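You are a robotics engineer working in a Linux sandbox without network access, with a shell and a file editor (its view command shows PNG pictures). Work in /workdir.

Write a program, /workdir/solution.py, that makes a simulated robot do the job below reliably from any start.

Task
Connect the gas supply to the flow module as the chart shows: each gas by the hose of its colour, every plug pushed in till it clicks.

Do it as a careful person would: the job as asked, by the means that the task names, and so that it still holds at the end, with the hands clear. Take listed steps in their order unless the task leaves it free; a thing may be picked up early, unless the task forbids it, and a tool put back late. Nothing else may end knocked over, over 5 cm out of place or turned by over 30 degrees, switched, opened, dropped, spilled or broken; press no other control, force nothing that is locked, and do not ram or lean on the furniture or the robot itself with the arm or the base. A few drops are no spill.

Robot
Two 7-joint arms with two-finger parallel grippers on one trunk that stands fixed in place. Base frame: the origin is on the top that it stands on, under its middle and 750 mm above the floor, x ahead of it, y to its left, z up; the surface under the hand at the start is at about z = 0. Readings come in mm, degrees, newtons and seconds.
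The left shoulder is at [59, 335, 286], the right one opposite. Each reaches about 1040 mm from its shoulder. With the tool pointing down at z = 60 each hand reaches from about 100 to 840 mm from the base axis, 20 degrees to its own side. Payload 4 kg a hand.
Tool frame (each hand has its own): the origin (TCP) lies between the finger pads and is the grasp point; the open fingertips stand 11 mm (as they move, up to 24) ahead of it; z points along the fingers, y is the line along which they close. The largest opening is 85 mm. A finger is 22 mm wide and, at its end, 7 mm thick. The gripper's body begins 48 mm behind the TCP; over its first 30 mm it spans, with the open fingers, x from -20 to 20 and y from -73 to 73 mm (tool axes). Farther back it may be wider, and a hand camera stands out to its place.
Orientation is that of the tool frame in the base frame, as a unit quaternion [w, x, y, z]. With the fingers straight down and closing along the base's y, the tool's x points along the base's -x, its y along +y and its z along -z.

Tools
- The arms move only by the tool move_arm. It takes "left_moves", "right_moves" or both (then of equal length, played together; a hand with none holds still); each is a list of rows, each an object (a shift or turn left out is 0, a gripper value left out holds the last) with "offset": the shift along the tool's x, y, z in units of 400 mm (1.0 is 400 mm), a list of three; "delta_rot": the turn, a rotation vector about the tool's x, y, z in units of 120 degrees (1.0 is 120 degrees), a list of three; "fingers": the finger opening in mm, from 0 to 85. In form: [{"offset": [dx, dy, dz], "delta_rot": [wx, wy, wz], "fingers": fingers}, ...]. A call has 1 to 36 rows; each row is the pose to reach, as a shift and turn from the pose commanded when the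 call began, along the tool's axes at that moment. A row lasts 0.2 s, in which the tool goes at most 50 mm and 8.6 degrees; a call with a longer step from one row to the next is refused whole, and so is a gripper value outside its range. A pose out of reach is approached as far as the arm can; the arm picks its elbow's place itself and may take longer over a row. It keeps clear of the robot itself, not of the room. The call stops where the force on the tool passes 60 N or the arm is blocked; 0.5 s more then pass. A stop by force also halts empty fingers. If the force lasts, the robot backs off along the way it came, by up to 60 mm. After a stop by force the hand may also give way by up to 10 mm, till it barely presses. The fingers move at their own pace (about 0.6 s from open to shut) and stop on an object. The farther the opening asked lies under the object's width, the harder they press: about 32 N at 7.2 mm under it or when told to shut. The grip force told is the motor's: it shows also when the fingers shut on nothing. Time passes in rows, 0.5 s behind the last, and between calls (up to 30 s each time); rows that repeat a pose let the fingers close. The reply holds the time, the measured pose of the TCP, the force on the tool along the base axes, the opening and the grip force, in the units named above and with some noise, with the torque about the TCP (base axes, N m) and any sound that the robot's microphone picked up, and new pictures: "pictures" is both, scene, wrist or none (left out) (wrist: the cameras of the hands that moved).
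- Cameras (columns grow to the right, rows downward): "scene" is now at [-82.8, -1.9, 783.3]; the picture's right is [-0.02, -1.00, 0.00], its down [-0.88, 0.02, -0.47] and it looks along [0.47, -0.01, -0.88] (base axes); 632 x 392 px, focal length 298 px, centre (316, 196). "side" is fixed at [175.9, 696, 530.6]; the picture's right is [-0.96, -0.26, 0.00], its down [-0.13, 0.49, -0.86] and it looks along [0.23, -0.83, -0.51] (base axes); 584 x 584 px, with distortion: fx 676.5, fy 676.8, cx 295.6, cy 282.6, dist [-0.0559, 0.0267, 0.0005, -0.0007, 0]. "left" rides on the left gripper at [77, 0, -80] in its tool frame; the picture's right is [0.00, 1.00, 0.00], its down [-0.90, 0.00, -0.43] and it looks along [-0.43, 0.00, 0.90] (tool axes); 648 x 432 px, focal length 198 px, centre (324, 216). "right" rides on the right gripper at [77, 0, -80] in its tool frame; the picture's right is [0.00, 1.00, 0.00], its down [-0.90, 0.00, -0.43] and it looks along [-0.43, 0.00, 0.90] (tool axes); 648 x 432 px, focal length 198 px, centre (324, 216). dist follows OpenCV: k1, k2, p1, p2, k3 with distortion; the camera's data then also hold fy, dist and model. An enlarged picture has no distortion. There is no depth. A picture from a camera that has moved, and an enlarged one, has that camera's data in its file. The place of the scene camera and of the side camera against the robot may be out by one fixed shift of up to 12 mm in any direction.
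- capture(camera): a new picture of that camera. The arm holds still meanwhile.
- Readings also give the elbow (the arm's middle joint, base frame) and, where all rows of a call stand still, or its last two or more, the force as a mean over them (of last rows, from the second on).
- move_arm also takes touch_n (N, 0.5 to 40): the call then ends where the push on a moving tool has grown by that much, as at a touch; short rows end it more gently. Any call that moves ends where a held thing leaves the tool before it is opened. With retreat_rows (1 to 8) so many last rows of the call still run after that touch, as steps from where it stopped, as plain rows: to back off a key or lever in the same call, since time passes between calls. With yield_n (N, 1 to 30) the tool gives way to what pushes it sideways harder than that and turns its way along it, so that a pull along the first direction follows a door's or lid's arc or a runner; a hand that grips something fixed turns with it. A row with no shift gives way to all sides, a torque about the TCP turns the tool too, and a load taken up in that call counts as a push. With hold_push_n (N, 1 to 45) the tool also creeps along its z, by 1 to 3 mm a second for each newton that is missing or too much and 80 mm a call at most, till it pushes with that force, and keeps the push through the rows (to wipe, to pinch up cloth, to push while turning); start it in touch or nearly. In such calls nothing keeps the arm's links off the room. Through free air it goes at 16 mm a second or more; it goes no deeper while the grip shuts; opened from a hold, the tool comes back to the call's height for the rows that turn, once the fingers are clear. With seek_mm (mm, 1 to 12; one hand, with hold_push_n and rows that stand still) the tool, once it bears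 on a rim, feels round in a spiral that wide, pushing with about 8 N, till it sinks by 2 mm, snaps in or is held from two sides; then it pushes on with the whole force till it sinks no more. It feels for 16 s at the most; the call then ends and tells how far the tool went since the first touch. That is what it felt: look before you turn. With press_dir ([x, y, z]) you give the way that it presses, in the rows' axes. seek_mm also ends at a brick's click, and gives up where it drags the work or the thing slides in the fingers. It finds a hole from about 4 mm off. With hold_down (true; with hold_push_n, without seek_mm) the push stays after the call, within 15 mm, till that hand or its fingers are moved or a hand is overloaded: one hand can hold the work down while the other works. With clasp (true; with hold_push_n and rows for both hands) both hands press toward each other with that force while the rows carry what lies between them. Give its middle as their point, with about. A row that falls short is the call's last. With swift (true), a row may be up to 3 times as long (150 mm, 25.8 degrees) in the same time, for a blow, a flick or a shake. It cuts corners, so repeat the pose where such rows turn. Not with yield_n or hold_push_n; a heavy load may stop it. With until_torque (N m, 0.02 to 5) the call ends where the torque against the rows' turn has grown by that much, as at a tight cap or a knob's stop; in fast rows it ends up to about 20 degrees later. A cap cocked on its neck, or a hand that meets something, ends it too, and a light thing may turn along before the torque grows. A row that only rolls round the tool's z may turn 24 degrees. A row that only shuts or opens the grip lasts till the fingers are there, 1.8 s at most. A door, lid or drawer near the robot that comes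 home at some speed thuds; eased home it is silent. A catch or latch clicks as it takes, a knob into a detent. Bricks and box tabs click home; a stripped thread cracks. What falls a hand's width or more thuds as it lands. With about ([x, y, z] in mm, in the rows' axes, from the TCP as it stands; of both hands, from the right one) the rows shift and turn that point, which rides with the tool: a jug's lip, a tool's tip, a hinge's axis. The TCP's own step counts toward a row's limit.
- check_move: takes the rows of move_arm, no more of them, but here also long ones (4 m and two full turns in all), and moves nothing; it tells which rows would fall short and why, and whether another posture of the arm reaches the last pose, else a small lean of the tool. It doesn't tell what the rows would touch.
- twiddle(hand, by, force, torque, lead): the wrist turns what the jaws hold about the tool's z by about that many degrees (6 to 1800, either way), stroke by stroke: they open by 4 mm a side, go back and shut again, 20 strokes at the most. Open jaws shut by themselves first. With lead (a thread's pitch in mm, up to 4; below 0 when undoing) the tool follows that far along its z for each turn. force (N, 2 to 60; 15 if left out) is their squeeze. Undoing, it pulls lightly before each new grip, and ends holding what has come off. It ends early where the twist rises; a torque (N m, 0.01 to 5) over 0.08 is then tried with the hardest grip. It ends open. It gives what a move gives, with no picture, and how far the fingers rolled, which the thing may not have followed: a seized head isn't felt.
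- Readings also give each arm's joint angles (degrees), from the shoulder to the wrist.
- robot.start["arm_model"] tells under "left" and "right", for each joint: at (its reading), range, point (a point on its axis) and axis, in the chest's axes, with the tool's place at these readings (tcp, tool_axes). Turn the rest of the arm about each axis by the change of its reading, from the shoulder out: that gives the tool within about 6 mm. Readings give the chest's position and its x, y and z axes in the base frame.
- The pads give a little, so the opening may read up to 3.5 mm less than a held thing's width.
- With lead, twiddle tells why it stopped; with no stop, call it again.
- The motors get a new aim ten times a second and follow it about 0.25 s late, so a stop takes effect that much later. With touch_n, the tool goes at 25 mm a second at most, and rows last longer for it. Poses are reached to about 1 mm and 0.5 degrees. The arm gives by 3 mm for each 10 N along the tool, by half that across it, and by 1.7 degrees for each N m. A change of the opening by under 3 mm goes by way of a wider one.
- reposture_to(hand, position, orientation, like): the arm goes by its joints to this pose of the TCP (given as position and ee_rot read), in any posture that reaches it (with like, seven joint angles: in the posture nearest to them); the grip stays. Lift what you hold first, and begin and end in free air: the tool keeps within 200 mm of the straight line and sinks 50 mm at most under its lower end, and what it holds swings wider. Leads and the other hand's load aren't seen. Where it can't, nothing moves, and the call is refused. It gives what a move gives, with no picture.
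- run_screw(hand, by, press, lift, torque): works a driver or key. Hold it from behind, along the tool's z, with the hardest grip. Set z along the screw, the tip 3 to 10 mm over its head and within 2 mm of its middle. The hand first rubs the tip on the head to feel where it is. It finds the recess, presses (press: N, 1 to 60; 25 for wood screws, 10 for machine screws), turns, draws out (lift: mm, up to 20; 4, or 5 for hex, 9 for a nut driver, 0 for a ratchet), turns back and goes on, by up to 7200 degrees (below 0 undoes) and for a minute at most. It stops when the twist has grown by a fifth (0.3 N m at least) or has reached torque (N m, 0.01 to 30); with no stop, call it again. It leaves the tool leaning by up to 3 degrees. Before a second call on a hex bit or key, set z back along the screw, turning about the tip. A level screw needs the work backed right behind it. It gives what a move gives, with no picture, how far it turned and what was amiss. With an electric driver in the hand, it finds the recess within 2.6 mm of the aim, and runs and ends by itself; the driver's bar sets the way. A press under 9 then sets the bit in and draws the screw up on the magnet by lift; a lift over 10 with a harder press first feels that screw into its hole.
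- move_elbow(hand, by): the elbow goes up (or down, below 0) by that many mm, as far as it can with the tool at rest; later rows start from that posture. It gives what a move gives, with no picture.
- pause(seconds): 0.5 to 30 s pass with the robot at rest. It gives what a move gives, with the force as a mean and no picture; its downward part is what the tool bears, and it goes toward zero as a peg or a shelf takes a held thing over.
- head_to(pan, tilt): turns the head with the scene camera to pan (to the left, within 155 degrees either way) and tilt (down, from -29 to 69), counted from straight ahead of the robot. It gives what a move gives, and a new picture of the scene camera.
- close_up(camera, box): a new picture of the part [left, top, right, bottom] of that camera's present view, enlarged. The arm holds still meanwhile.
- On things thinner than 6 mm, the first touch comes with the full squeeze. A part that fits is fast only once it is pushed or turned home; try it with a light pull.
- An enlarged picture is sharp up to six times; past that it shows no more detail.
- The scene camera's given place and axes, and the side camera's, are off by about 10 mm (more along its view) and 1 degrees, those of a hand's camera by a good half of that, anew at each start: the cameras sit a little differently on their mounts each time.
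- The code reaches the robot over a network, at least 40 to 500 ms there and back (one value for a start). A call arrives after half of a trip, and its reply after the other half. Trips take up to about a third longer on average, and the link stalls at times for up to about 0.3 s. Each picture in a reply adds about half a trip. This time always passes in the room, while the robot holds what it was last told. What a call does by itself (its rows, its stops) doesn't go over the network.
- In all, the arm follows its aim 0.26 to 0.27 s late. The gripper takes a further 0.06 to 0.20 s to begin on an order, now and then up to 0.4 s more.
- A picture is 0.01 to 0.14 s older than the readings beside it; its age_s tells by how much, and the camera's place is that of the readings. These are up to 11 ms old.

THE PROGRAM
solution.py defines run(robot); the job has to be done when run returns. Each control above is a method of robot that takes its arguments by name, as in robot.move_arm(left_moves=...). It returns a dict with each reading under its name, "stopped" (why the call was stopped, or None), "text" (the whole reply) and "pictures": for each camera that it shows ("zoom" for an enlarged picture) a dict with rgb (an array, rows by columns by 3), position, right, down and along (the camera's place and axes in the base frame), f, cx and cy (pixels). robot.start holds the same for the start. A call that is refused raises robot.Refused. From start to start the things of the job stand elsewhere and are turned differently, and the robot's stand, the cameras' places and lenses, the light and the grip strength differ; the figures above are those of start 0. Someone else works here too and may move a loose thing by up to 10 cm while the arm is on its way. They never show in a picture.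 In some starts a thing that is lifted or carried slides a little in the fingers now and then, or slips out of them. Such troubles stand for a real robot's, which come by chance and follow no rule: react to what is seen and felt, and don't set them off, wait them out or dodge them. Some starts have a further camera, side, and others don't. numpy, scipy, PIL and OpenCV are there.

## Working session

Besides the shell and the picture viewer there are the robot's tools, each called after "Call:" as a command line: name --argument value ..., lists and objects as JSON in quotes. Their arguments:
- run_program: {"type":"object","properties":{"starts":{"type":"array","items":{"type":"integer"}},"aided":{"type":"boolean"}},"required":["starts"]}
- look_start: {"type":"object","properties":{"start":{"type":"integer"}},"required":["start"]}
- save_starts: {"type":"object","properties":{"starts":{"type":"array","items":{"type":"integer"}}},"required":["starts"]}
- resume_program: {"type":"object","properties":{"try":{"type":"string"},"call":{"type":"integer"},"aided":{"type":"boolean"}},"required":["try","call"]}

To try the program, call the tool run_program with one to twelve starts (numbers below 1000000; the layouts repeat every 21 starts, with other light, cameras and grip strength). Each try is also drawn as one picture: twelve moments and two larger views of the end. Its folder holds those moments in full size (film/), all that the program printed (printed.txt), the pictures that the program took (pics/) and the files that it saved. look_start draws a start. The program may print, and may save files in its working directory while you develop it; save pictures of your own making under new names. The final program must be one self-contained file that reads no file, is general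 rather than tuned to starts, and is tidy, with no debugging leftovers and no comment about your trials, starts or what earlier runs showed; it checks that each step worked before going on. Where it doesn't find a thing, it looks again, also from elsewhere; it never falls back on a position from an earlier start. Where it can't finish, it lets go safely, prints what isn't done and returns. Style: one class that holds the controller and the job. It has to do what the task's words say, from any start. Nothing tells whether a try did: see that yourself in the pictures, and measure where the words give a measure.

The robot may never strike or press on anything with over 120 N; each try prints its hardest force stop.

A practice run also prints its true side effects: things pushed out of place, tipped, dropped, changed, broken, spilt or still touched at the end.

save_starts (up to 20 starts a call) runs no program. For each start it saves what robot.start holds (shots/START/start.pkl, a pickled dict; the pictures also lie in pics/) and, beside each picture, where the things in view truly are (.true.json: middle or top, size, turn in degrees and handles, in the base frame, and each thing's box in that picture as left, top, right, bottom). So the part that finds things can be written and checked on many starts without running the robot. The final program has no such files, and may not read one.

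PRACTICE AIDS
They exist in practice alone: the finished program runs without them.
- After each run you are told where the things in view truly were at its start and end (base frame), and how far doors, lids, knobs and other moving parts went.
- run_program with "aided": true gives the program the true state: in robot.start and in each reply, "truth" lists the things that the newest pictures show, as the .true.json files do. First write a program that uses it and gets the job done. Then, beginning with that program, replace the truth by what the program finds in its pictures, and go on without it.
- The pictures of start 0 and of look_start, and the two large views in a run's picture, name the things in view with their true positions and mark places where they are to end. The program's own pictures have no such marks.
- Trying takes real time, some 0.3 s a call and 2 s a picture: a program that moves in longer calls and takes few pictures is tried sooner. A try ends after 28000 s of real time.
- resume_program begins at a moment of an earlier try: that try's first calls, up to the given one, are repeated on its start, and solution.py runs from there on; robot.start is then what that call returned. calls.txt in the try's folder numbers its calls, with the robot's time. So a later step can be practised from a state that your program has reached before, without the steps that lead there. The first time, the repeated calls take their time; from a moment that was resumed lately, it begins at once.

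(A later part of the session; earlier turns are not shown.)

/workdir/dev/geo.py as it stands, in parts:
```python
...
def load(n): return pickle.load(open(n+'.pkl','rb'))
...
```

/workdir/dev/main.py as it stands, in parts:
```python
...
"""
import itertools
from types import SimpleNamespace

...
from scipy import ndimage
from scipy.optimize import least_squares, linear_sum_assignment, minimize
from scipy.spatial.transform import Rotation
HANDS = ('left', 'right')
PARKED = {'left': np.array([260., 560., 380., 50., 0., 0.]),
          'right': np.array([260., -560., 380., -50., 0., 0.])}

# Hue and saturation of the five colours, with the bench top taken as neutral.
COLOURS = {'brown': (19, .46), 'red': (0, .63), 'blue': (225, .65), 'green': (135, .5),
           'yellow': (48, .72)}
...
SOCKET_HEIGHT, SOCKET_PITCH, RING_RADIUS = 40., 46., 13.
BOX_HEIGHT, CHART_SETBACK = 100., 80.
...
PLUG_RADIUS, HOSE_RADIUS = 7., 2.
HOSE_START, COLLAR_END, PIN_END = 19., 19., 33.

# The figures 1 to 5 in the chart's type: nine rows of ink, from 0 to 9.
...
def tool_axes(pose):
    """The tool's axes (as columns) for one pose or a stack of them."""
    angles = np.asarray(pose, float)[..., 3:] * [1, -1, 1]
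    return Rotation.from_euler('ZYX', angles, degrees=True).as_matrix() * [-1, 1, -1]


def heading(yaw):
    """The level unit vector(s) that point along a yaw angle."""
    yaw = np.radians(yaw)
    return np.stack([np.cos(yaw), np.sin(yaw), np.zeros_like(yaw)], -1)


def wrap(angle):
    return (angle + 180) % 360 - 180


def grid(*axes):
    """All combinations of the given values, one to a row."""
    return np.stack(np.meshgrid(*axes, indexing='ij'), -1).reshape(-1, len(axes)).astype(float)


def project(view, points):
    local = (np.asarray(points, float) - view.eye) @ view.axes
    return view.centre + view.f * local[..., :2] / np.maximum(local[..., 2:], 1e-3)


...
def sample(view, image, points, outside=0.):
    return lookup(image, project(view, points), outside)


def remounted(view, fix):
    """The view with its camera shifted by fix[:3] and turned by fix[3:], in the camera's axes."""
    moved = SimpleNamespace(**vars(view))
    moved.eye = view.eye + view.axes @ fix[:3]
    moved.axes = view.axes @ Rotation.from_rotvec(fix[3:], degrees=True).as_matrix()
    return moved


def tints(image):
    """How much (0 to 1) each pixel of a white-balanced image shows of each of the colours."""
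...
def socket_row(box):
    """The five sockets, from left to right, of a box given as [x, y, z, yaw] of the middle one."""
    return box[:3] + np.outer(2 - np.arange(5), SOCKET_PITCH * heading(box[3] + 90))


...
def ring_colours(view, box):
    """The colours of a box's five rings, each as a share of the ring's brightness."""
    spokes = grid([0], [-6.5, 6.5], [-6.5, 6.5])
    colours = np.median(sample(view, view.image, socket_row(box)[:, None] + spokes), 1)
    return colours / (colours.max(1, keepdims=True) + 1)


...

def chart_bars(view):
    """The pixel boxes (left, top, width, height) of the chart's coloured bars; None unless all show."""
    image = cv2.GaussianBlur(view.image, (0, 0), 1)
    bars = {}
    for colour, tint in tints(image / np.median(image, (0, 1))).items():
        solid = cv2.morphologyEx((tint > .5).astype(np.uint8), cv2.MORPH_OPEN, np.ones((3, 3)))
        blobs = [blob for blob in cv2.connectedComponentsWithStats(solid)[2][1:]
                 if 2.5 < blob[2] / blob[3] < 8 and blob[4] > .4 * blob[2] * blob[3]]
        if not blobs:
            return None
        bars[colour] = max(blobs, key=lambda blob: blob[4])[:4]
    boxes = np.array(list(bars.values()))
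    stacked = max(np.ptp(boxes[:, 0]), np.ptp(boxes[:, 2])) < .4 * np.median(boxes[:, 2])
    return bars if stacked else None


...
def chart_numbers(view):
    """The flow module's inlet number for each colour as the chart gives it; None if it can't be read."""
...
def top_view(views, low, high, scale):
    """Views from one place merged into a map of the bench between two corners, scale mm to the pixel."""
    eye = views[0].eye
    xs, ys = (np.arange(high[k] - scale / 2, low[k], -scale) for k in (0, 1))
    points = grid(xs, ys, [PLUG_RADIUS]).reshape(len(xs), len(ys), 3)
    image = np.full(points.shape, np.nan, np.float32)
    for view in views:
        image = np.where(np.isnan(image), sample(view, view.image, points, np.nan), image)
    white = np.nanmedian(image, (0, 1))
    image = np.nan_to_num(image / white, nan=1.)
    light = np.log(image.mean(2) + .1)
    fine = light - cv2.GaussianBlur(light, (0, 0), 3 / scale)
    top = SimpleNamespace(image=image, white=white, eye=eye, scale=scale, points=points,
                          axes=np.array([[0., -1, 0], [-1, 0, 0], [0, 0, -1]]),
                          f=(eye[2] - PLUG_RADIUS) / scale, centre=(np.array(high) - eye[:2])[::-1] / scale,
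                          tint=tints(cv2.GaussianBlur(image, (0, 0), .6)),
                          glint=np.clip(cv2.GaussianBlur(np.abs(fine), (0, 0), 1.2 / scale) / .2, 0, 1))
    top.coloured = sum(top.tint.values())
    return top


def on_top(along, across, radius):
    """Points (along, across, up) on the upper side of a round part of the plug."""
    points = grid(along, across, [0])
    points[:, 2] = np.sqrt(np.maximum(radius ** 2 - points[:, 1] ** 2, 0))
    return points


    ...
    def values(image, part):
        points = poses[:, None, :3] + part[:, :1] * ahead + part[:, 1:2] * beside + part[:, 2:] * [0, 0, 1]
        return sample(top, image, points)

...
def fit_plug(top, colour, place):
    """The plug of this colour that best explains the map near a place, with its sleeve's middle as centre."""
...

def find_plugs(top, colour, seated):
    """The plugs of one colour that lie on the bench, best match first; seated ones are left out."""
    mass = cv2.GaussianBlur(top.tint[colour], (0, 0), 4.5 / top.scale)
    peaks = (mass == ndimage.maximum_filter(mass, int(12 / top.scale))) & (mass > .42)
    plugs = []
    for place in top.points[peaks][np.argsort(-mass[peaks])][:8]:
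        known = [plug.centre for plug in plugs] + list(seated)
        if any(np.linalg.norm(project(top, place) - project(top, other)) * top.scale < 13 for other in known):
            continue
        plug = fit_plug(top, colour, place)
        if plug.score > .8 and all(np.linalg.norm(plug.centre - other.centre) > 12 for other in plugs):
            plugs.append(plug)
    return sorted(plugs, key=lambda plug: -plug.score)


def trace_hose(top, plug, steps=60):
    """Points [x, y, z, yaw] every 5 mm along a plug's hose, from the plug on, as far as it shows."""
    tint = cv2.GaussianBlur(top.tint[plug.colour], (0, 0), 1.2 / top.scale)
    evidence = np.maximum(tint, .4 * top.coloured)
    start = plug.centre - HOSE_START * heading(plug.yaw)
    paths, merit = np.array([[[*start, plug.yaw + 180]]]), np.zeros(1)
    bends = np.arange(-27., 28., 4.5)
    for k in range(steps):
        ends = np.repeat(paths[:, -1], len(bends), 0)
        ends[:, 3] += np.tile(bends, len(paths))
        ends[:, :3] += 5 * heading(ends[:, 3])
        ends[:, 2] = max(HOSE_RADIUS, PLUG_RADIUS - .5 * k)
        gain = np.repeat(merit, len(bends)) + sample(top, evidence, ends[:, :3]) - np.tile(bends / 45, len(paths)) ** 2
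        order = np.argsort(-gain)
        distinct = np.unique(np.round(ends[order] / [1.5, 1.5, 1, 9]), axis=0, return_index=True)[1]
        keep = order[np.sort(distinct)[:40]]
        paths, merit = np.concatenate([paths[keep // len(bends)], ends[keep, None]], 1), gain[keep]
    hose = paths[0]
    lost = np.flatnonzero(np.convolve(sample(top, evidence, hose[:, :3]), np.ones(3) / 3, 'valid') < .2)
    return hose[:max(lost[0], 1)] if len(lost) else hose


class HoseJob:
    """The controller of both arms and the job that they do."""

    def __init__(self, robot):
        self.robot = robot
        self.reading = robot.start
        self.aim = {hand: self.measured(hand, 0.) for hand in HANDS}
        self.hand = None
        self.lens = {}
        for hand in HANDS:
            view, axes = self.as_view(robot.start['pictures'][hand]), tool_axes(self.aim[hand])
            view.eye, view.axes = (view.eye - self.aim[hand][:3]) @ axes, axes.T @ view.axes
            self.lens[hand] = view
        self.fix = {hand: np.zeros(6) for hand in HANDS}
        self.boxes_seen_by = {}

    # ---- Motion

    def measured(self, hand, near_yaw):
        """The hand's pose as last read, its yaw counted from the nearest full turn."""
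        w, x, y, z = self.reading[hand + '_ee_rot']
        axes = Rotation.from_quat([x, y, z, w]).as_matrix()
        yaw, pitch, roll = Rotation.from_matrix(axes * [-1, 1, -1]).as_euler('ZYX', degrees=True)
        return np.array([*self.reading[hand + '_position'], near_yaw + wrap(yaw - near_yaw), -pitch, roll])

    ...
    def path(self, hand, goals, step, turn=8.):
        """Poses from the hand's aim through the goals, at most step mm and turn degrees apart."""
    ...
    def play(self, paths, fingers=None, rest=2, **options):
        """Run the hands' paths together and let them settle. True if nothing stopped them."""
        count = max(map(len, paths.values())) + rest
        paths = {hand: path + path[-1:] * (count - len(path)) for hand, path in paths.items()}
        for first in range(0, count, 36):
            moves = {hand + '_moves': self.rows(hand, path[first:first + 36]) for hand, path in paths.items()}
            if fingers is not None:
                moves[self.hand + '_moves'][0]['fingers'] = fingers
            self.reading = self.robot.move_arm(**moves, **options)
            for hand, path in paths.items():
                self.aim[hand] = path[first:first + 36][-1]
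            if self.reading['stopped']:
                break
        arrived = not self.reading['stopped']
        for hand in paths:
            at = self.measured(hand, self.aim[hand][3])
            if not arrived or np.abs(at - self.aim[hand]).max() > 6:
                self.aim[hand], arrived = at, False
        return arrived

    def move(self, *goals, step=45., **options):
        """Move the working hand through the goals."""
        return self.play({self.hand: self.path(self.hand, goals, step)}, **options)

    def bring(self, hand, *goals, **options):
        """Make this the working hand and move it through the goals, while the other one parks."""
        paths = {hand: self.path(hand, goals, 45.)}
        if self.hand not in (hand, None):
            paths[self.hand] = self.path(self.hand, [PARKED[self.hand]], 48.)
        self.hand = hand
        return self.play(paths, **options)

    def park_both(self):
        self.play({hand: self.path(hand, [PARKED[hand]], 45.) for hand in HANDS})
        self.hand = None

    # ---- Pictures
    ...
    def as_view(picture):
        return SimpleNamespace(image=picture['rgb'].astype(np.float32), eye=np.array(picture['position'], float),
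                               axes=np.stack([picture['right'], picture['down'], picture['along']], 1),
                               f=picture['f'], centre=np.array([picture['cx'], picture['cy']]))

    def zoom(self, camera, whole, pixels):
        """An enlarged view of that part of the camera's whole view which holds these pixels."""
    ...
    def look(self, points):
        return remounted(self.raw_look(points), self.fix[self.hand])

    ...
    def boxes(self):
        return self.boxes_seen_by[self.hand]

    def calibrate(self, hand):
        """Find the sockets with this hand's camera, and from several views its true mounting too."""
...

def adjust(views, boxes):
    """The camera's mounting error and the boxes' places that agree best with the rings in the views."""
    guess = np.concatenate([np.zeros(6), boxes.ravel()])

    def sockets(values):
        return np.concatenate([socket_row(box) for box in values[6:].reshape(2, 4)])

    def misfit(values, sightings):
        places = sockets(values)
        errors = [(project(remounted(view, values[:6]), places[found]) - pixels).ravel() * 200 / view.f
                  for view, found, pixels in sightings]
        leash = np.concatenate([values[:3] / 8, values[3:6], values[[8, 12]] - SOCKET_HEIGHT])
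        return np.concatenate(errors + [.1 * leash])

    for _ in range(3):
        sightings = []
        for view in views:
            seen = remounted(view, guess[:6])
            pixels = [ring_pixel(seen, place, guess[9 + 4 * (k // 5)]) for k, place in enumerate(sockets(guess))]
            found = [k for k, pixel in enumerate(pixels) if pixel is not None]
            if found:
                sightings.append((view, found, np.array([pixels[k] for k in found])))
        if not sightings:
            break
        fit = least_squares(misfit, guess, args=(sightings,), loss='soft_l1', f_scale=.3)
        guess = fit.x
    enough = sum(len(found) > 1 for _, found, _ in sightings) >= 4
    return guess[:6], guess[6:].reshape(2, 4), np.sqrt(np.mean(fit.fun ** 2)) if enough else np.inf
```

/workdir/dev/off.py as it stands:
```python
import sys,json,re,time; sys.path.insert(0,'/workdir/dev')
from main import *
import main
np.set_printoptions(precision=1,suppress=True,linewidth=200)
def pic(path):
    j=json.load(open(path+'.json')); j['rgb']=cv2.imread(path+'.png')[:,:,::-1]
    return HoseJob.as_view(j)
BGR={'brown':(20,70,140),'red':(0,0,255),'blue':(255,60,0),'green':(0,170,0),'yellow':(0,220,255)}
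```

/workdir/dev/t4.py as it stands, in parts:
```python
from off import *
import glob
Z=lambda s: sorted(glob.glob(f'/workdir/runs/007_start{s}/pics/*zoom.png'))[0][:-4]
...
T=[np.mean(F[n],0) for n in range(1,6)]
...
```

View /tmp/a.png

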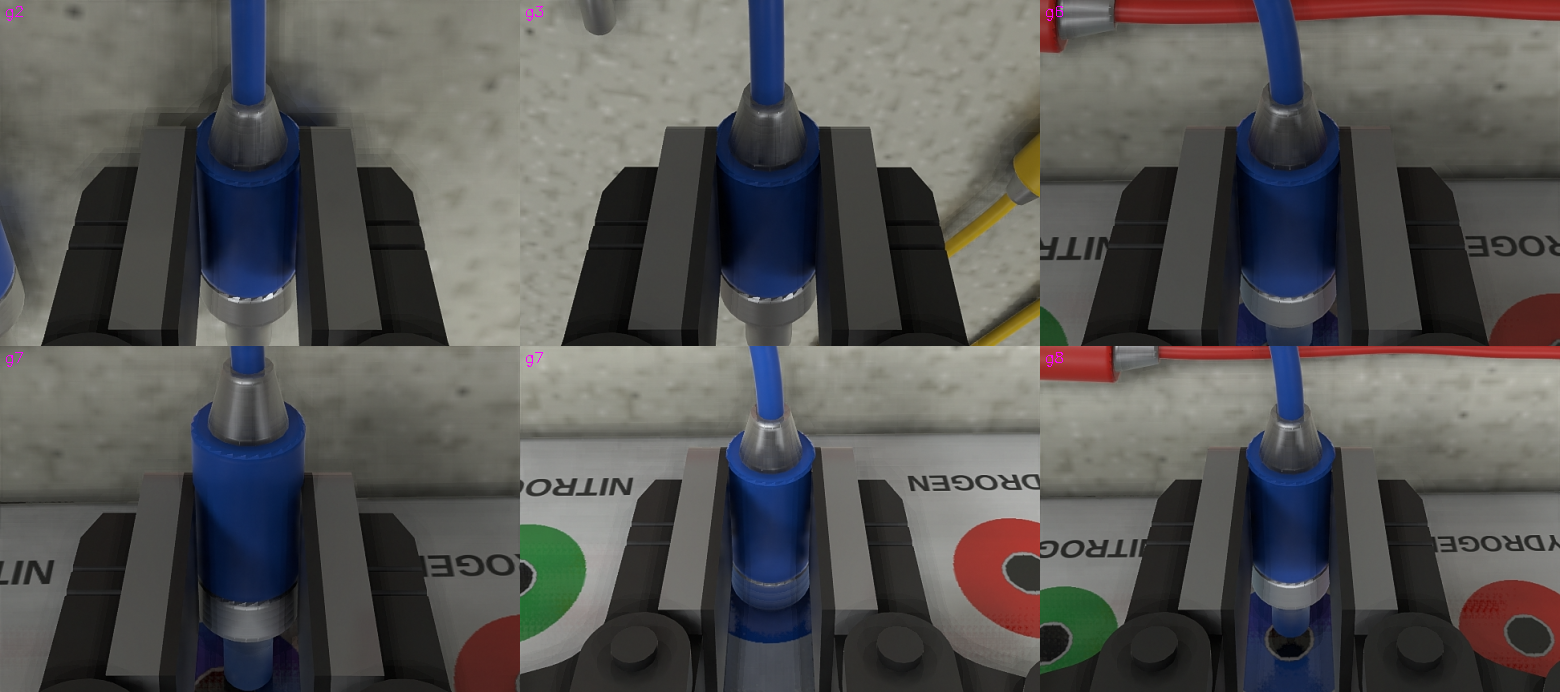

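```bash
cd /workdir/dev && cp main.py main_v0.py && python - <<'E'
s=open('main.py').read()
# ---- constants
s=s.replace("""PARKED = {'left': np.array([260., 560., 380., 50., 0., 0.]),
          'right': np.array([260., -560., 380., -50., 0., 0.])}
""","""SIDE = {'left': 1, 'right': -1}
PARKED = {'left': np.array([360., 500., 340., 95., -15., 0.]),
          'right': np.array([360., -500., 340., -95., -15., 0.])}
ARM_BASE = {'left': np.array([60., 330.]), 'right': np.array([60., -330.])}
MAST_RADIUS, ARM_BASE_RADIUS = 62., 75.
FINGERTIP, PAD_HALF_WIDTH = 23.6, 11.
GRIP_TILT, CARRY_HEIGHT, PUSH = 12., 75., 20.
""")
s=s.replace("""HOSE_START, COLLAR_END, PIN_END = 19., 19., 33.
""","""SLEEVE_END, HOSE_START, COLLAR_END, PIN_END = 11.6, 19., 18.7, 33.
HOSE_LENGTH = 560.
""")
s=s.replace("import itertools\n","")
s=s.replace("from scipy.optimize import least_squares, linear_sum_assignment, minimize","from scipy.optimize import least_squares, linear_sum_assignment")
# ---- move adjust before the chart functions
i=s.index("def adjust(views, boxes):"); adj=s[i:]; s=s[:i].rstrip()+"\n"
s=s.replace("def chart_bars(view):",adj.rstrip()+"\n\n\ndef chart_bars(view):")
# ---- top view: balance each view for itself
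old=s[s.index("    image = np.full(points.shape, np.nan, np.float32)"):s.index("    light = np.log(image.mean(2) + .1)")]
s=s.replace(old,"""    image = np.full(points.shape, np.nan, np.float32)
    for view in views:
        part = sample(view, view.image, points, np.nan)
        white = np.nanmedian(part[::3, ::3], (0, 1))
        image = np.where(np.isnan(image), part / white, image)
    image = np.nan_to_num(image, nan=1.)
""")
old=s[s.index("def find_plugs("):s.index("def trace_hose(")]
s=s.replace(old,'''def find_plugs(top, colour, ignored):
    """The plugs of one colour on the map, best match first, but for any that show at the ignored places."""
    mass, surround = (cv2.GaussianBlur(top.tint[colour], (0, 0), size / top.scale) for size in (4.5, 14))
    peaks = (mass == ndimage.maximum_filter(mass, int(12 / top.scale))) & (mass > .38) & (mass - surround > .2)
    plugs = []
    for place in top.points[peaks][np.argsort((surround - mass)[peaks])][:8]:
        known = [plug.centre for plug in plugs] + list(ignored)
        if any(np.linalg.norm(project(top, place) - project(top, other)) * top.scale < 13 for other in known):
            continue
        plug = fit_plug(top, colour, place)
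        if plug.score > 1.05 and all(np.linalg.norm(plug.centre - other.centre) > 12 for other in plugs):
            plugs.append(plug)
    return sorted(plugs, key=lambda plug: -plug.score)


''')
s=s.replace("def trace_hose(top, plug, steps=60):","def trace_hose(top, plug, steps=40):")
s=s.replace('''class HoseJob:
''','''def free_room(top, plugs):
    """For each pixel of the map, the distance in mm to the nearest hose or plug."""
    taken = (top.coloured > .45).astype(np.uint8)
    for plug in plugs:
        for end, radius in ((COLLAR_END - 5, 6), (PIN_END - 3, 3.5), (4 - HOSE_START, 4)):
            line = project(top, [plug.centre, plug.centre + end * heading(plug.yaw)]).astype(int).tolist()
            cv2.line(taken, *line, 1, int(2 * radius / top.scale))
    return cv2.distanceTransform(1 - taken, cv2.DIST_L2, 3) * top.scale


def socket_gap(top, colour, socket, yaw):
    """How far the plug of this colour stands out from being home in a socket; None if it isn't in it."""
    gaps = np.arange(-3, 14, .2)
    centres = socket - (COLLAR_END + gaps)[:, None] * heading(yaw)
    axes = np.stack([heading(yaw), heading(yaw + 90), [0, 0, 1]])

    def tint(along, across, radius=PLUG_RADIUS):
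        return sample(top, top.tint[colour], centres[:, None] + on_top(along, across, radius) @ axes).mean(1)

    across = [-3, -1.5, 0, 1.5, 3]
    sleeve = tint(np.linspace(-9, 9, 7), [-4.5, -2, 0, 2, 4.5])
    front = tint(SLEEVE_END - np.array([.4, 1, 2]), across) - tint(SLEEVE_END + np.array([.4, 1, 2]), across)
    back = tint([.4 - SLEEVE_END, 1 - SLEEVE_END], across) - tint([-13, -14.5, -16], [-2, 0, 2], 4)
    match = sleeve + front + .5 * back
    best = match.argmax()
    return gaps[best] if sleeve[best] > .6 and match[best] > 1 else None


def sleeve_edges(margin):
    """Points (along, across, up) just inside and just outside those edges of the sleeve that show from behind."""
    def arc(along, radius, angles):
        points = grid(along, np.radians(angles))
        return np.stack([points[:, 0], radius * np.sin(points[:, 1]), radius * np.cos(points[:, 1])], 1)

    upper, lower = np.linspace(-60, 60, 11), [-132, -122, -112, -102, 102, 112, 122, 132]
    return [np.concatenate([arc([SLEEVE_END + 1.5 * out], PLUG_RADIUS, upper), arc([-SLEEVE_END], 4.75 - out, upper),
                            arc([-SLEEVE_END], PLUG_RADIUS + out, lower), arc([-9, -3, 3, 9], PLUG_RADIUS + out, [-90, 90])])
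            for out in (-margin, margin)]


def fit_hold(view, colour, expected):
    """How a plug sits in the fingers, from a white-balanced view in the tool's frame; None if not properly.

    A hold is [x, y, z, tilt]: the sleeve's middle in the tool's frame, and the tilt that sets the plug level.
    """
    tint = tints(cv2.GaussianBlur(view.image, (0, 0), 1.5))

    def seen(image, holds, part):
        tilt = np.radians(holds[:, 3])
        sin, cos, zero = np.sin(tilt), np.cos(tilt), 0 * tilt
        axes = np.array([[-cos, zero, sin], [zero, zero + 1, zero], [-sin, zero, -cos]]).transpose(2, 0, 1)
        return sample(view, image, holds[:, None, :3] + part @ axes).mean(1)

    body = on_top(np.linspace(-9, 9, 7), [-4, 0, 4], PLUG_RADIUS)
    sight = np.append(expected[:3] - view.eye, 0) / np.linalg.norm(expected[:3] - view.eye)
    moves = np.array([sight, [0, 1, 0, 0], [sight[2], 0, -sight[0], 0], [0, 0, 0, 1]])
    near = np.arange(-3, 4)
    hold = expected
    for margin, steps in ((.9, ([-3, 0, 3], [-2, -1, 0, 1, 2], np.arange(-9, 9, .6), np.arange(-24, 25, 3))),
                          (.5, (near, .25 * near, .25 * near, near)), (.25, (.4 * near, .08 * near, .08 * near, .4 * near))):
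        holds = hold + grid(*steps) @ moves
        inside, outside = (seen(tint[colour], holds, part) for part in sleeve_edges(margin))
        match = inside - outside + .5 * seen(tint[colour], holds, body)
        best = (match - .004 * (holds[:, 2] - expected[2]) ** 2 - .002 * np.abs(holds[:, 3] - expected[3])).argmax()
        hold = holds[best]
    foreign = seen(sum(tint.values()) - tint[colour], hold[None], on_top(np.arange(-10, 18), [-3, 3], PLUG_RADIUS))
    return hold if match[best] > .75 and foreign[0] < .2 else None


def carrying(hold, centre, yaw):
    """The tool pose that puts a held plug level, with its sleeve's middle at a point."""
    pose = np.array([0, 0, 0, yaw, hold[3], 0.])
    pose[:3] = centre - tool_axes(pose) @ hold[:3]
    return pose


def touching(places, yaws, tilts):
    """Tool poses with the fingertips on the bench, either side of things that lie at these places."""
    tilt = np.radians(tilts)
    height = FINGERTIP * np.cos(tilt) + PAD_HALF_WIDTH * np.abs(np.sin(tilt))
    level = places[:, :2] - ((height - PLUG_RADIUS) * np.tan(tilt))[:, None] * heading(yaws)[:, :2]
    return np.column_stack([level, height, yaws, tilts, 0 * tilts])


def raised(pose, height):
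    return pose + [0, 0, height, 0, 0, 0]


def gripper_outline(poses, openings):
    """Points on the outside of the fingers, the gripper's body, the wrist and the camera, for each pose."""
    sections = [(11, 7, 24), (11, 13, 14), (13, 15, 0), (14, 17, -13), (14, 31, -27), (18, 42, -48), (20, 52, -70)]
    fingers = np.concatenate([grid([-x, x], [-y, 0, y], [z]) for x, y, z in sections])
    wrist = [47 * heading(yaw) - [0, 0, back] for yaw in range(0, 360, 45) for back in (85, 160, 260)]
    points = np.concatenate([fingers, wrist, grid([45, 75, 105], [-30, 30], [-110, -68])])
    spread = np.zeros_like(points)
    spread[:len(fingers), 1] = np.sign(fingers[:, 1]) / 2
    local = points + np.reshape(openings, (-1, 1, 1)) * spread
    return poses[:, None, :3] + local @ tool_axes(poses).transpose(0, 2, 1)


def within_wrist_range(hand, poses):
    """The poses with their yaw counted as this arm's wrist can take it, and the degrees that it has to spare."""
    away = poses[:, :2] - ARM_BASE[hand]
    outward = np.degrees(np.arctan2(away[:, 1], away[:, 0]))
    turn = (SIDE[hand] * (poses[:, 3] - outward) + 15) % 360 - 15
    poses = poses.copy()
    poses[:, 3] = outward + SIDE[hand] * turn
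    return poses, np.minimum.reduce([turn + 10, 340 - turn, 225 - np.abs(poses[:, 3])])


def grips_on(top, room, plug, hose):
    """Ways to take a plug by its sleeve, or else by its hose, with a cost for askew or crowded fingers.

    A grip's reach is the length from the fingers to the sleeve's middle: 0 for a grip on the sleeve.
    """
    shift, skew = grid([2, -2, 5], np.arange(-30, 31, 10)).T
    ways = [np.column_stack([plug.centre + np.outer(shift, heading(plug.yaw)), plug.yaw + skew, 0 * skew + GRIP_TILT,
                             24 + .45 * np.abs(skew), 0 * skew, plug.yaw + 0 * skew, (skew / 25) ** 2 + np.abs(shift - 2) / 16])]
    skew, flip, tilt = grid(np.arange(-45, 46, 15), [0, 180], [0, 8]).T
    for k in range(3, len(hose), 2):
        reach, line = HOSE_START + 5 * k + 0 * skew, hose[k, 3] + 180 + 0 * skew
        ways.append(np.column_stack([np.tile(hose[k, :3], (len(skew), 1)), line + skew + flip, tilt, 16 + .5 * np.abs(skew),
                                     reach, line, 2.5 + reach / 80 + (skew / 40) ** 2 + tilt / 16]))
    ways = np.concatenate(ways)
    places, (yaws, tilts, openings, reaches, lines, costs) = ways[:, :3], ways[:, 3:].T

    def under(image, along, across):
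        return sample(top, image, places[:, None] + along[..., None] * heading(yaws)[:, None]
                      + across[..., None] * heading(yaws + 90)[:, None])

    along, out, side = grid(np.linspace(-12, 9, 8), [-1, 2, 5, 8], [-1, 1]).T
    crowded = np.clip(2.5 - under(room, along, side * (openings[:, None] / 2 + out)), 0, None)
    along, share = grid(np.linspace(-12, 12, 9), np.linspace(-.5, .5, 9)).T
    foreign = under(top.coloured - top.tint[plug.colour], along, share * openings[:, None])
    costs = costs + .4 * crowded.max(1) + 10 * crowded.mean(1) + 25 * foreign.mean(1)
    return SimpleNamespace(poses=touching(places, yaws, tilts), openings=openings, reaches=reaches, lines=lines, costs=costs)


class HoseJob:
''')
s=s.replace("""        self.boxes_seen_by = {}
""","""        self.boxes_seen_by = {}
        self.white = np.ones(3)
        self.gas = {}
        self.seated = set()
        self.tried = []
""")
s=s.replace("""            if not arrived or np.abs(at - self.aim[hand]).max() > 6:
                self.aim[hand], arrived = at, False
        return arrived
""","""            arrived &= np.abs(at - paths[hand][-1]).max() < 6
            self.aim[hand] = at
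        return arrived
""")
s=s.replace("""        self.play({hand: self.path(hand, [PARKED[hand]], 45.) for hand in HANDS})
        self.hand = None
""","""        paths = {}
        for hand, pose in self.aim.items():
            back = np.array([min(pose[0], PARKED[hand][0]), pose[1], max(pose[2], 250), pose[3] + 25 * SIDE[hand], 0, 0])
            paths[hand] = self.path(hand, [back, PARKED[hand]] if abs(pose[1]) < 400 else [PARKED[hand]], 45.)
        self.play(paths)
        self.hand = None

    def in_reach(self, *goals):
        rows = self.rows(self.hand, self.path(self.hand, goals, 120., 30.))
        return 'every row is in reach' in self.robot.check_move(**{self.hand + '_moves': rows})['text']

    def touch_down(self, pose):
        \"\"\"Lower the hand at a pose on the bench till it touches. Gives how far above that pose it did.\"\"\"
        if not self.move(raised(pose, 18), step=30., rest=1):
            return np.inf
        self.move(raised(pose, -5), step=2.5, rest=1, touch_n=3)
        return self.aim[self.hand][2] - pose[2]

    def grip(self):
        \"\"\"Shut the fingers, and give the width of what is between them.\"\"\"
        self.reading = self.robot.move_arm(**{self.hand + '_moves': [{'fingers': 0}]})
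        return self.width

    @property
    def width(self):
        return self.reading[self.hand + '_grip_width']

    def let_go(self, opening=26):
        \"\"\"Open the fingers and draw them back, clear of what they held.\"\"\"
        pose = self.aim[self.hand]
        self.move(pose, fingers=max(opening, self.width), rest=3)
        away = np.append(-30 * tool_axes(pose)[:, 2], [0, 0, 0])
        self.move(pose + away, raised(pose + away, max(120 - pose[2], 20)), step=30., rest=0)

    def clearance(self, poses, openings):
        \"\"\"How far the hand stays, at each pose, from the boxes, the chart, the seated plugs and the robot.\"\"\"
        points = gripper_outline(poses, openings)
        level, height = points[..., :2], points[..., 2]
        gaps = [np.linalg.norm(level, axis=2) - MAST_RADIUS]
        gaps += [np.linalg.norm(level - base, axis=2) - ARM_BASE_RADIUS for base in ARM_BASE.values()]
        for index, box in enumerate(self.boxes):
            before, aside = (box[:3] - points) @ heading(box[3]), (points - box[:3]) @ heading(box[3] + 90)
            gaps += [np.maximum.reduce([before, height - BOX_HEIGHT - 4, np.abs(aside) - 250]), before + CHART_SETBACK]
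            gaps += [np.maximum.reduce([before - 55, np.abs(aside - (2 - k) * SOCKET_PITCH) - 12, height - box[2] - 10])
                     for k in range(5) if (index, k) in self.seated]
        return np.min(gaps, (0, 2))
""")
s+='''
    def socket(self, socket):
        """The place and the yaw of a socket, which is named by its box and its count from the left."""
        box = self.boxes[socket[0]]
        return socket_row(box)[socket[1]], box[3]

    def before_boxes(self, point):
        box = min(self.boxes, key=lambda box: np.linalg.norm(box[:3] - point))
        return (box[:3] - point) @ heading(box[3])

    def read_chart(self):
        """The flow module's inlet number for each colour, or None."""
        for pan, tilt, far in ((0, 42, 640), (0, 36, 700), (10, 45, 640), (-10, 45, 640), (0, 30, 900)):
            whole = self.as_view(self.robot.head_to(pan=pan, tilt=tilt)['pictures']['scene'])
            numbers = chart_numbers(self.zoom('scene', whole, project(whole, grid([480, far], [-300, 300], [90, 440]))))
            if numbers:
                return numbers
        return None

    def assign_gases(self, numbers):
        """Give each outlet the colour of its ring, and each inlet the colour that the chart gives its number."""
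        supply = self.boxes[0]
        self.move(np.array([*(supply[:3] - 90 * heading(supply[3]) + [0, 0, 110]), supply[3], 12., 0.]), rest=3)
        view = self.look((socket_row(supply)[:, None] + grid([0], [-24, 24], [-24, 24])).reshape(-1, 3))
        face = sample(view, view.image, socket_row(supply)[:4] - SOCKET_PITCH / 2 * heading(supply[3] + 90))
        view.image = view.image / np.median(face, 0) * 128
        shown = np.array([tint[0] for tint in tints(ring_colours(view, supply)[None]).values()])
        colours, outlets = linear_sum_assignment(-shown)
        for colour, outlet in zip(COLOURS, outlets):
            self.gas[0, int(outlet)] = self.gas[1, numbers[colour] - 1] = colour
        return shown[colours, outlets].min() > .3

    # ---- The bench

    def survey(self, shift=(0, 0)):
        """A map of the whole bench before the boxes, as seen from high above."""
        face = self.boxes[:, 0].mean()
        self.move(np.array([face - 160 + shift[0], shift[1], 375, 0, -5, 0.]), fingers=85, rest=3)
        xs = (-20, face / 2, face + 40)
        views = [self.look(grid(xs[k:k + 2], [-15 * side, 490 * side], [0])) for k in (0, 1) for side in (1, -1)]
        return top_view(views, (xs[0], -520), (xs[2], 520), 1.)

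    def map_round(self, point, reach):
        low, high = point[:2] - reach, point[:2] + reach
        top = top_view([self.look(grid(*zip(low, high), [PLUG_RADIUS]))], low, high, .5)
        self.white = top.white / top.white.mean()
        return top

    def loose_plugs(self, top):
        """The plugs on the map that are not in a socket."""
        plugs = []
        for colour in COLOURS:
            sockets = [self.socket(socket) for socket in self.seated if self.gas[socket] == colour]
            homes = [place - COLLAR_END * heading(yaw) for place, yaw in sockets]
            plugs += [plug for plug in find_plugs(top, colour, homes) if self.before_boxes(plug.centre) > 3][:2 - len(homes)]
        return plugs

    def socket_for(self, plug, hose):
        """The open socket of the plug's colour; of two, the one on that side where its hose lies."""
        sockets = [socket for socket, colour in self.gas.items() if colour == plug.colour and socket not in self.seated]
        return min(sockets, key=lambda socket: np.linalg.norm(self.socket(socket)[0] - hose[-1, :3]))

    def best_grip(self, top, room, plug, hose, socket, hands):
        """The cheapest way for one of these hands to take the plug, without touching anything fixed."""
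        grips = grips_on(top, room, plug, hose)
        on_sleeve = grips.reaches == 0
        clearance = self.clearance(grips.poses, grips.openings)
        place, yaw = self.socket(socket)
        choices = []
        for hand in hands:
            poses, spare = within_wrist_range(hand, grips.poses)
            spare_at_socket = within_wrist_range(hand, np.array([[*place, yaw, 0, 0]]))[1]
            costs = (grips.costs + np.clip(12 - clearance, 0, None) / 12 + np.clip(60 - spare, 0, None) / 30
                     + np.abs(poses[:, 3]) / 300 + on_sleeve * np.clip(30 - spare_at_socket, 0, None) / 30
                     + .2 * (hand != self.hand))
            for earlier in self.tried:
                if np.linalg.norm(earlier.plug.centre - plug.centre) < 10:
                    alike = on_sleeve == (earlier.reach == 0)
                    costs += alike * (.8 + .8 * (hand == earlier.hand) * (np.abs(grips.reaches - earlier.reach) < 25))
            costs[(clearance < 3) | (spare < 15)] = np.inf
            k = costs.argmin()
            choices.append(SimpleNamespace(plug=plug, socket=socket, hand=hand, pose=poses[k], opening=grips.openings[k],
                                           reach=grips.reaches[k], line=grips.lines[k], cost=costs[k]))
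        return min(choices, key=lambda grip: grip.cost)

    def next_grip(self, top, room, plugs):
        """The grip to make next. Plugs close to the boxes go first, before connected hoses cover them."""
        grips = []
        for plug in plugs:
            hose = trace_hose(top, plug)
            grip = self.best_grip(top, room, plug, hose, self.socket_for(plug, hose), HANDS)
            distance = self.before_boxes(plug.centre)
            half_done = any(self.gas[socket] == plug.colour for socket in self.seated)
            grip.cost += distance / 300 - 3.5 * (distance < 70) - .3 * half_done + max(1.4 - plug.score, 0) * 3
            grips.append(grip)
        return min((grip for grip in grips if np.isfinite(grip.cost)), key=lambda grip: grip.cost, default=None)

    # ---- Handling a plug

    def refined(self, grip):
        """The grip on the sleeve as a close look from above shows it; None if the plug has left."""
        top = self.map_round(grip.plug.centre, 65)
        plugs = self.loose_plugs(top)
        same = [plug for plug in plugs if plug.colour == grip.plug.colour and np.linalg.norm(plug.centre - grip.plug.centre) < 25]
        if not same:
            return None
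        plug = min(same, key=lambda plug: np.linalg.norm(plug.centre - grip.plug.centre))
        better = self.best_grip(top, free_room(top, plugs), plug, [], grip.socket, [self.hand])
        return better if np.isfinite(better.cost) and abs(better.pose[3] - grip.pose[3]) < 60 else None

    def take(self, grip):
        """Lower the open fingers for a grip and shut them. True if they hold what they should."""
        if abs(self.aim[self.hand][3] - grip.pose[3]) > 5:
            self.move(raised(grip.pose, 70), fingers=grip.opening, rest=0)
        self.move(raised(grip.pose, 45), fingers=grip.opening, rest=0)
        height = self.touch_down(grip.pose)
        if height < (7 if grip.reach == 0 else 3):
            self.move(raised(grip.pose, height + (1 if grip.reach == 0 else .3)), rest=0)
            if (11 < self.grip() < 19) if grip.reach == 0 else (.8 < self.grip() < 9):
                return True
        self.let_go(grip.opening)
        return False

    def hold_seen(self, colour, expected):
        """How the plug sits in the fingers now; None if it is gone or sits too badly to be pushed in."""
        if not 11 < self.width < 15.5:
            return None
        lens = remounted(self.lens[self.hand], self.fix[self.hand])
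        view = self.zoom(self.hand, lens, project(lens, expected[:3] + grid([-38, 28], [-20, 20], [-4, 4])))
        view.eye, view.axes = lens.eye, lens.axes
        view.image = view.image / self.white / np.percentile(view.image, 75)
        hold = fit_hold(view, colour, expected)
        return hold if hold is not None and 2 < hold[3] < 28 and -9 < hold[0] < 5 else None

    def push(self, yaw, force, **options):
        """Push the held plug along its axis. True if it clicked."""
        way = tool_axes(self.aim[self.hand]).T @ heading(yaw)
        self.play({self.hand: [self.aim[self.hand]]}, rest=1 if options else 8, hold_push_n=force, press_dir=way.tolist(), **options)
        return 'snap' in str(self.reading.get('heard'))

    def insert(self, colour, socket, hold):
        """Carry the held plug to its socket and push it in. True if it is home."""
        place, yaw = self.socket(socket)

        def before(gap, height=place[2]):
            return carrying(hold, np.append(place[:2], height) - (PIN_END + gap) * heading(yaw), yaw)

        if not self.move(before(45, CARRY_HEIGHT), before(25, CARRY_HEIGHT - 10), step=30., rest=0):
            return False
        for width in (4, 5, 6):
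            self.move(before(12), step=15.)
            hold = self.hold_seen(colour, hold)
            if hold is None:
                return False
            self.move(before(2), step=5.)
            clicked = self.push(yaw, PUSH, seek_mm=width)
            pose = self.aim[self.hand]
            gap = (place - pose[:3] - tool_axes(pose) @ hold[:3]) @ heading(yaw) - COLLAR_END
            if not clicked and gap < 8:
                clicked = self.push(yaw, PUSH + 7)
            if clicked:
                return True
        self.move(before(12), step=15.)
        return False

    def lay_down(self, top, room, grip):
        """Bring the held plug, or drag it by its held hose, to a free place where it can be taken."""
        start = self.aim[self.hand]
        spots = grid(np.arange(130, self.boxes[:, 0].min() - 70, 15), np.arange(-345, 346, 15), [PLUG_RADIUS])
        back = grip.plug.centre - spots
        way = np.linalg.norm(spots[:, :2] - start[:2], axis=1)
        lines = np.degrees(np.arctan2(back[:, 1], back[:, 0])) * (grip.reach > 0)
        yaws = grip.pose[3] + np.clip(wrap(lines - grip.line), -80, 80) if grip.reach else lines
        poses, spare = within_wrist_range(self.hand, touching(spots, yaws, grip.pose[4] + 0 * yaws))
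        ends = spots + grip.reach * heading(lines)
        free = np.min([sample(top, room, ends + along * heading(lines)) for along in (-15, 0, 15, 30)], 0)
        costs = way / 200 + np.abs(lines) / 150 - np.minimum(free, 28) / 10
        faults = [self.clearance(poses, 26) < 12, spare < 25, np.abs(poses[:, 3] - start[3]) > 200,
                  self.clearance(touching(ends, lines, GRIP_TILT + 0 * lines), 26) < 30,
                  np.linalg.norm(back, axis=1) < grip.reach + 35]
        faults += [np.linalg.norm(spots - self.socket(socket)[0], axis=1) > HOSE_LENGTH - 70 - grip.reach
                   for socket in self.seated if self.gas[socket] == grip.plug.colour]
        pose = poses[(costs + np.array([100, 100, 100, 10, 5, 100][:len(faults)]) @ faults).argmin()]
        height = max(start[2] - pose[2], 22) if grip.reach else CARRY_HEIGHT - PLUG_RADIUS
        self.move(raised(start, pose[2] + height - start[2]), raised(pose, height), step=25., rest=0)
        if self.width > .8:
            self.touch_down(pose)
            self.move(raised(self.aim[self.hand], 1), rest=0)
        self.let_go()

    def handle(self, top, room, grip):
        """Make one grip, and with it either connect the plug or lay it where it is easier to take."""
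        arrived = self.bring(grip.hand, raised(grip.pose, 110), fingers=grip.opening, rest=3)
        closer = self.refined(grip) if arrived and grip.reach == 0 else grip
        self.tried.append(grip)
        if not arrived or closer is None:
            return
        grip = closer
        if not self.in_reach(grip.pose) or not self.take(grip):
            return
        if grip.reach == 0:
            pose = self.aim[self.hand]
            hold = np.append((grip.plug.centre + [0, 0, np.clip(pose[2] - grip.pose[2] - 1, -2, 2)] - pose[:3]) @ tool_axes(pose), pose[4])
            back = pose + np.append(-22 * heading(pose[3]), [0, 0, 0])
            lift = back if self.clearance(back[None], 14)[0] > 5 else pose
            self.move(raised(lift, 5), raised(lift, CARRY_HEIGHT - PLUG_RADIUS), step=20., rest=1)
            hold = self.hold_seen(grip.plug.colour, hold * [1, 0, 1, 1])
            if hold is not None and self.insert(grip.plug.colour, grip.socket, hold):
                self.seated.add(grip.socket)
                self.let_go()
                return
        if self.width > .8:
            self.lay_down(top, room, grip)
        else:
            self.let_go()

    # ---- Checking

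    def press_home(self, socket, gap):
        """Take a plug that stands out of its socket by the sleeve, and push it in."""
        place, yaw = self.socket(socket)
        hold = np.array([0, 0, FINGERTIP - 4.5, GRIP_TILT])
        pose = carrying(hold, place - (COLLAR_END + gap) * heading(yaw), yaw)
        self.move(raised(pose, 60), raised(pose, 15), fingers=28, step=30., rest=0)
        if self.move(pose, step=4., touch_n=6) and 11 < self.grip() < 19:
            self.push(yaw, PUSH + 4)
        self.let_go()

    def inspect(self, index):
        """Look closely at one box, note which plugs are in it and press home any that stand out. True if none did."""
        box = self.boxes[index]
        hand = self.hand if within_wrist_range(self.hand, np.array([[*box, 0, 0]]))[1][0] > 45 else HANDS[self.hand == 'left']
        box = self.boxes_seen_by[hand][index]
        self.bring(hand, np.array([*(box[:3] - 55 * heading(box[3]) + [0, 0, 130]), box[3], 0., 0.]), fingers=85, rest=3)
        top = self.map_round(box[:3] - 30 * heading(box[3]), np.array([65, 150]))
        gaps = {(index, k): socket_gap(top, self.gas[index, k], *self.socket((index, k))) for k in range(5)}
        self.seated = (self.seated - set(gaps)) | {socket for socket, gap in gaps.items() if gap is not None}
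        standing_out = {socket: gap for socket, gap in gaps.items() if gap is not None and gap > 1.2}
        for socket, gap in standing_out.items():
            self.press_home(socket, gap)
        return not standing_out

    # ---- The job

    def prepare(self):
        """Read the chart and find the sockets. Gives what is amiss, or None."""
        self.park_both()
        numbers = self.read_chart()
        if not numbers:
            return 'the chart could not be read'
        for hand in HANDS:
            if not any(self.calibrate(hand) for _ in range(2)):
                return 'the sockets could not be found'
        if not any(self.assign_gases(numbers) for _ in range(2)):
            return 'the colours of the outlets could not be told'
        return None

    def connect_all(self):
        """Connect plug after plug, looking afresh each time. Gives what is amiss, or None."""
        viewpoints = [(0, 0), (-40, 130), (-40, -130), (40, 60), (40, -60), (-90, 0)]
        fruitless = 0
        for _ in range(60):
            if len(self.seated) == len(self.gas):
                if all([self.inspect(0), self.inspect(1)]) and len(self.seated) == len(self.gas):
                    return None
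                continue
            top = self.survey(viewpoints[fruitless])
            gaps = {socket: socket_gap(top, self.gas[socket], *self.socket(socket)) for socket in self.seated}
            for index in {socket[0] for socket, gap in gaps.items() if gap is None or gap > 4 or fruitless == 1}:
                self.inspect(index)
            plugs = self.loose_plugs(top)
            room = free_room(top, plugs)
            grip = self.next_grip(top, room, plugs)
            fruitless = 0 if grip else fruitless + 1
            if grip:
                self.handle(top, room, grip)
            elif fruitless == len(viewpoints):
                break
        missing = [f"{colour} to {('the supply', f'inlet {socket[1] + 1}')[socket[0]]}"
                   for socket, colour in self.gas.items() if socket not in self.seated]
        return 'not connected: ' + ', '.join(missing) if missing else 'a plug may not be fully home'

    def run(self):
        try:
            trouble = self.prepare() or self.connect_all()
        except self.robot.Refused as refusal:
            trouble = f'the robot refused a call ({refusal})'
            if self.hand:
                self.let_go()
        self.park_both()
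        print(f'Not done: {trouble}.' if trouble else 'All five hoses are connected.')


def run(robot):
    HoseJob(robot).run()
'''
open('main.py','w').write(s)
E
cat > t5.py <<'E'
from off import *
import pickle
st=pickle.load(open('/workdir/shots/0/start.pkl','rb'))
class R: start=st
j=HoseJob(R); fix=np.array([1.15,-1.62,-1.17,.41,.22,-.18]); lens=remounted(j.lens['left'],fix)
np.set_printoptions(precision=2)
for n in ['005_start0/g2','005_start0/g3','005_start0/g6','005_start0/g7','005_start0/g8','006_start0/g7','006_start0/g8']:
    p=pickle.load(open(f'/workdir/runs/{n}.pkl','rb')); v=j.as_view(p); j.reading=p['last']; R_=tool_axes(j.measured('left',0))
    d=np.abs(R_.T@v.axes-j.lens['left'].axes).max()
    v.eye,v.axes=lens.eye,lens.axes; v.image=v.image/np.array([1.02,1.04,.94])/np.percentile(v.image,75)
    t=time.time(); print(n,round(d,4),fit_hold(v,'blue',np.array([0,0,20.2,12.])),round(time.time()-t,2))
E
python t5.py; python - <<'E'
import re
s=open('/workdir/dev/t4.py').read()
s=s[s.index('ims=[]'):]
open('/workdir/dev/t4b.py','w').write('from off import *\n'+s)
E
python t4b.py
```

```text
005_start0/g2 0.0016 [-2.29  1.36 22.47 11.8 ] 0.15
005_start0/g3 0.0015 [-2.92  1.34 23.25 11.6 ] 0.11
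005_start0/g6 0.0013 [-2.9   1.34 23.26 10.8 ] 0.1
005_start0/g7 0.0021 [ 5.64  1.44 22.31  2.2 ] 0.09
005_start0/g8 0.0006 [ 5.64  1.36 22.31  1.8 ] 0.1
006_start0/g7 0.001 [-2.    1.36 22.95  7.8 ] 0.09
006_start0/g8 0.0011 [-2.52  1.42 23.56  7.4 ] 0.1
0 1.08 bro 1.64/0.50 0,-1 | bro 1.62/0.50 1,-1 | red 1.67/0.53 -0,-1 | red 1.65/0.51 -0,-2 | blu 1.66/0.51 1,-2 | blu 1.66/0.52 -0,-2 | gre 1.67/0.44 0,-2 | gre 1.66/0.44 0,-1 | yel 1.66/0.42 -0,-1 | yel 1.65/0.43 -0,-2
3 1.0 bro 1.54/0.51 0,2 | bro 1.52/0.49 1,2 | red 1.61/0.43 1,2 | red 1.61/0.45 1,2 | blu 1.53/0.46 1,2 | blu 1.51/0.45 0,1 | gre 1.65/0.49 1,2 | gre 1.57/0.42 2,2 | yel 1.62/0.44 0,2 | yel 1.60/0.41 -0,2
7 0.91 bro 1.61/0.54 0,-0 | bro 1.60/0.53 -0,-0 | red 1.64/0.46 1,0 | red 1.62/0.45 -0,0 | blu 1.67/0.54 -0,-1 | blu 1.67/0.51 -0,-1 | gre 1.61/0.36 -2,-1 | gre 1.60/0.38 -1,-0 | yel 1.63/0.38 -0,1 | yel 1.60/0.46 -3,-0
11 0.88 bro 1.58/0.46 1,1 | bro 1.56/0.47 2,0 | red 1.64/0.48 1,1 | red 1.63/0.49 2,2 | blu 1.64/0.53 2,0 | blu 1.47/0.57 2,-0 | gre 1.62/0.45 2,1 | gre 1.59/0.39 2,1 | yel 1.62/0.51 1,2 | yel 1.60/0.43 0,2
16 0.64 bro 1.64/0.45 -1,1 | bro 1.62/0.45 -1,2 | red 1.67/0.48 0,2 | red 1.64/0.43 1,3 | blu 1.69/0.48 -1,1 | blu 1.68/0.48 -0,1 | gre 1.64/0.46 0,1 | gre 1.64/0.45 -0,1 | yel 1.60/0.39 -1,1 | yel 1.58/0.38 39,9
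19 0.62 bro 1.63/0.52 -0,1 | bro 1.63/0.49 -0,1 | red 1.68/0.51 0,1 | red 1.60/0.44 1,2 | blu 1.65/0.51 1,1 | blu 1.65/0.52 0,0 | gre 1.66/0.46 1,1 | gre 1.66/0.47 -0,1 | yel 1.61/0.47 0,1 | yel 1.59/0.47 -0,1
```

```bash
cd /workdir/dev && cat ../runs/007_start0/printed.txt | head -5; cat >> t5.py <<'E'
    pose=j.measured('left',0)
    if n=='006_start0/g7':
        a=np.array(re.findall(r'-?\d+\.\d*',open('/workdir/runs/007_start0/printed.txt').read().split('\n')[1]),float)
        print('pose',pose,'by socket',(a[6:9]-[18.7,0,0]-pose[:3])@R_)
    if n in('006_start0/g7','005_start0/g3'):
        im=cv2.resize(p['rgb'][:,224:424,::-1],None,fx=2.5,fy=2.5); im=np.clip(im*1.8,0,255).astype(np.uint8)
        h=fit_hold(v,'blue',np.array([0,0,20.2,12.])); t=np.radians(h[3]); A=np.array([[-np.cos(t),0,np.sin(t)],[0,1,0],[-np.sin(t),0,-np.cos(t)]])
        for q in project(v,h[:3]+sleeve_edges(0)[0]@A): cv2.circle(im,((q-[224,0])*2.5).astype(int),2,(0,0,255),-1)
        for q in project(v,h[:3]+np.array([[18.7,0,7],[33,0,3],[-19.3,0,2.9],[-19.3,0,-2.9]])@A): cv2.circle(im,((q-[224,0])*2.5).astype(int),2,(0,255,0),-1)
        globals().setdefault('O',[]).append(im)
cv2.imwrite('/tmp/a.png',np.hstack(O))
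E
python t5.py | grep pose
```

```text
[7.6, -4.2, 53.2, 95.3, 3.5, 87.2, 175.5] [14.9, -4.7, 60.6, 95.1, 4.0, 87.2, 175.6]
left True [ 1.14 -0.74 -1.56  0.54  0.22 -0.12] [ 425.53  156.76   40.6     0.01  425.49 -173.51   40.53   -0.07] 0.9644541829999999
[18.7, 23.8, -44.0, 81.3, 5.8, 86.9, 118.4] [292.6, 3.9, 324.8]
right True [ 3.38 -0.91  6.41  0.09  0.05 -0.4 ] [ 427.    155.34   39.14    0.    427.06 -174.65   39.11    0.02] 1.100338704
[20.4, 23.9, -41.6, 80.1, 5.1, 87.5, 119.2] [295.9, -0.1, 326.5]
pose [403.3  154.7   60.8   -0.08   8.37   1.04] by socket [-0.55  1.69 20.53]
```

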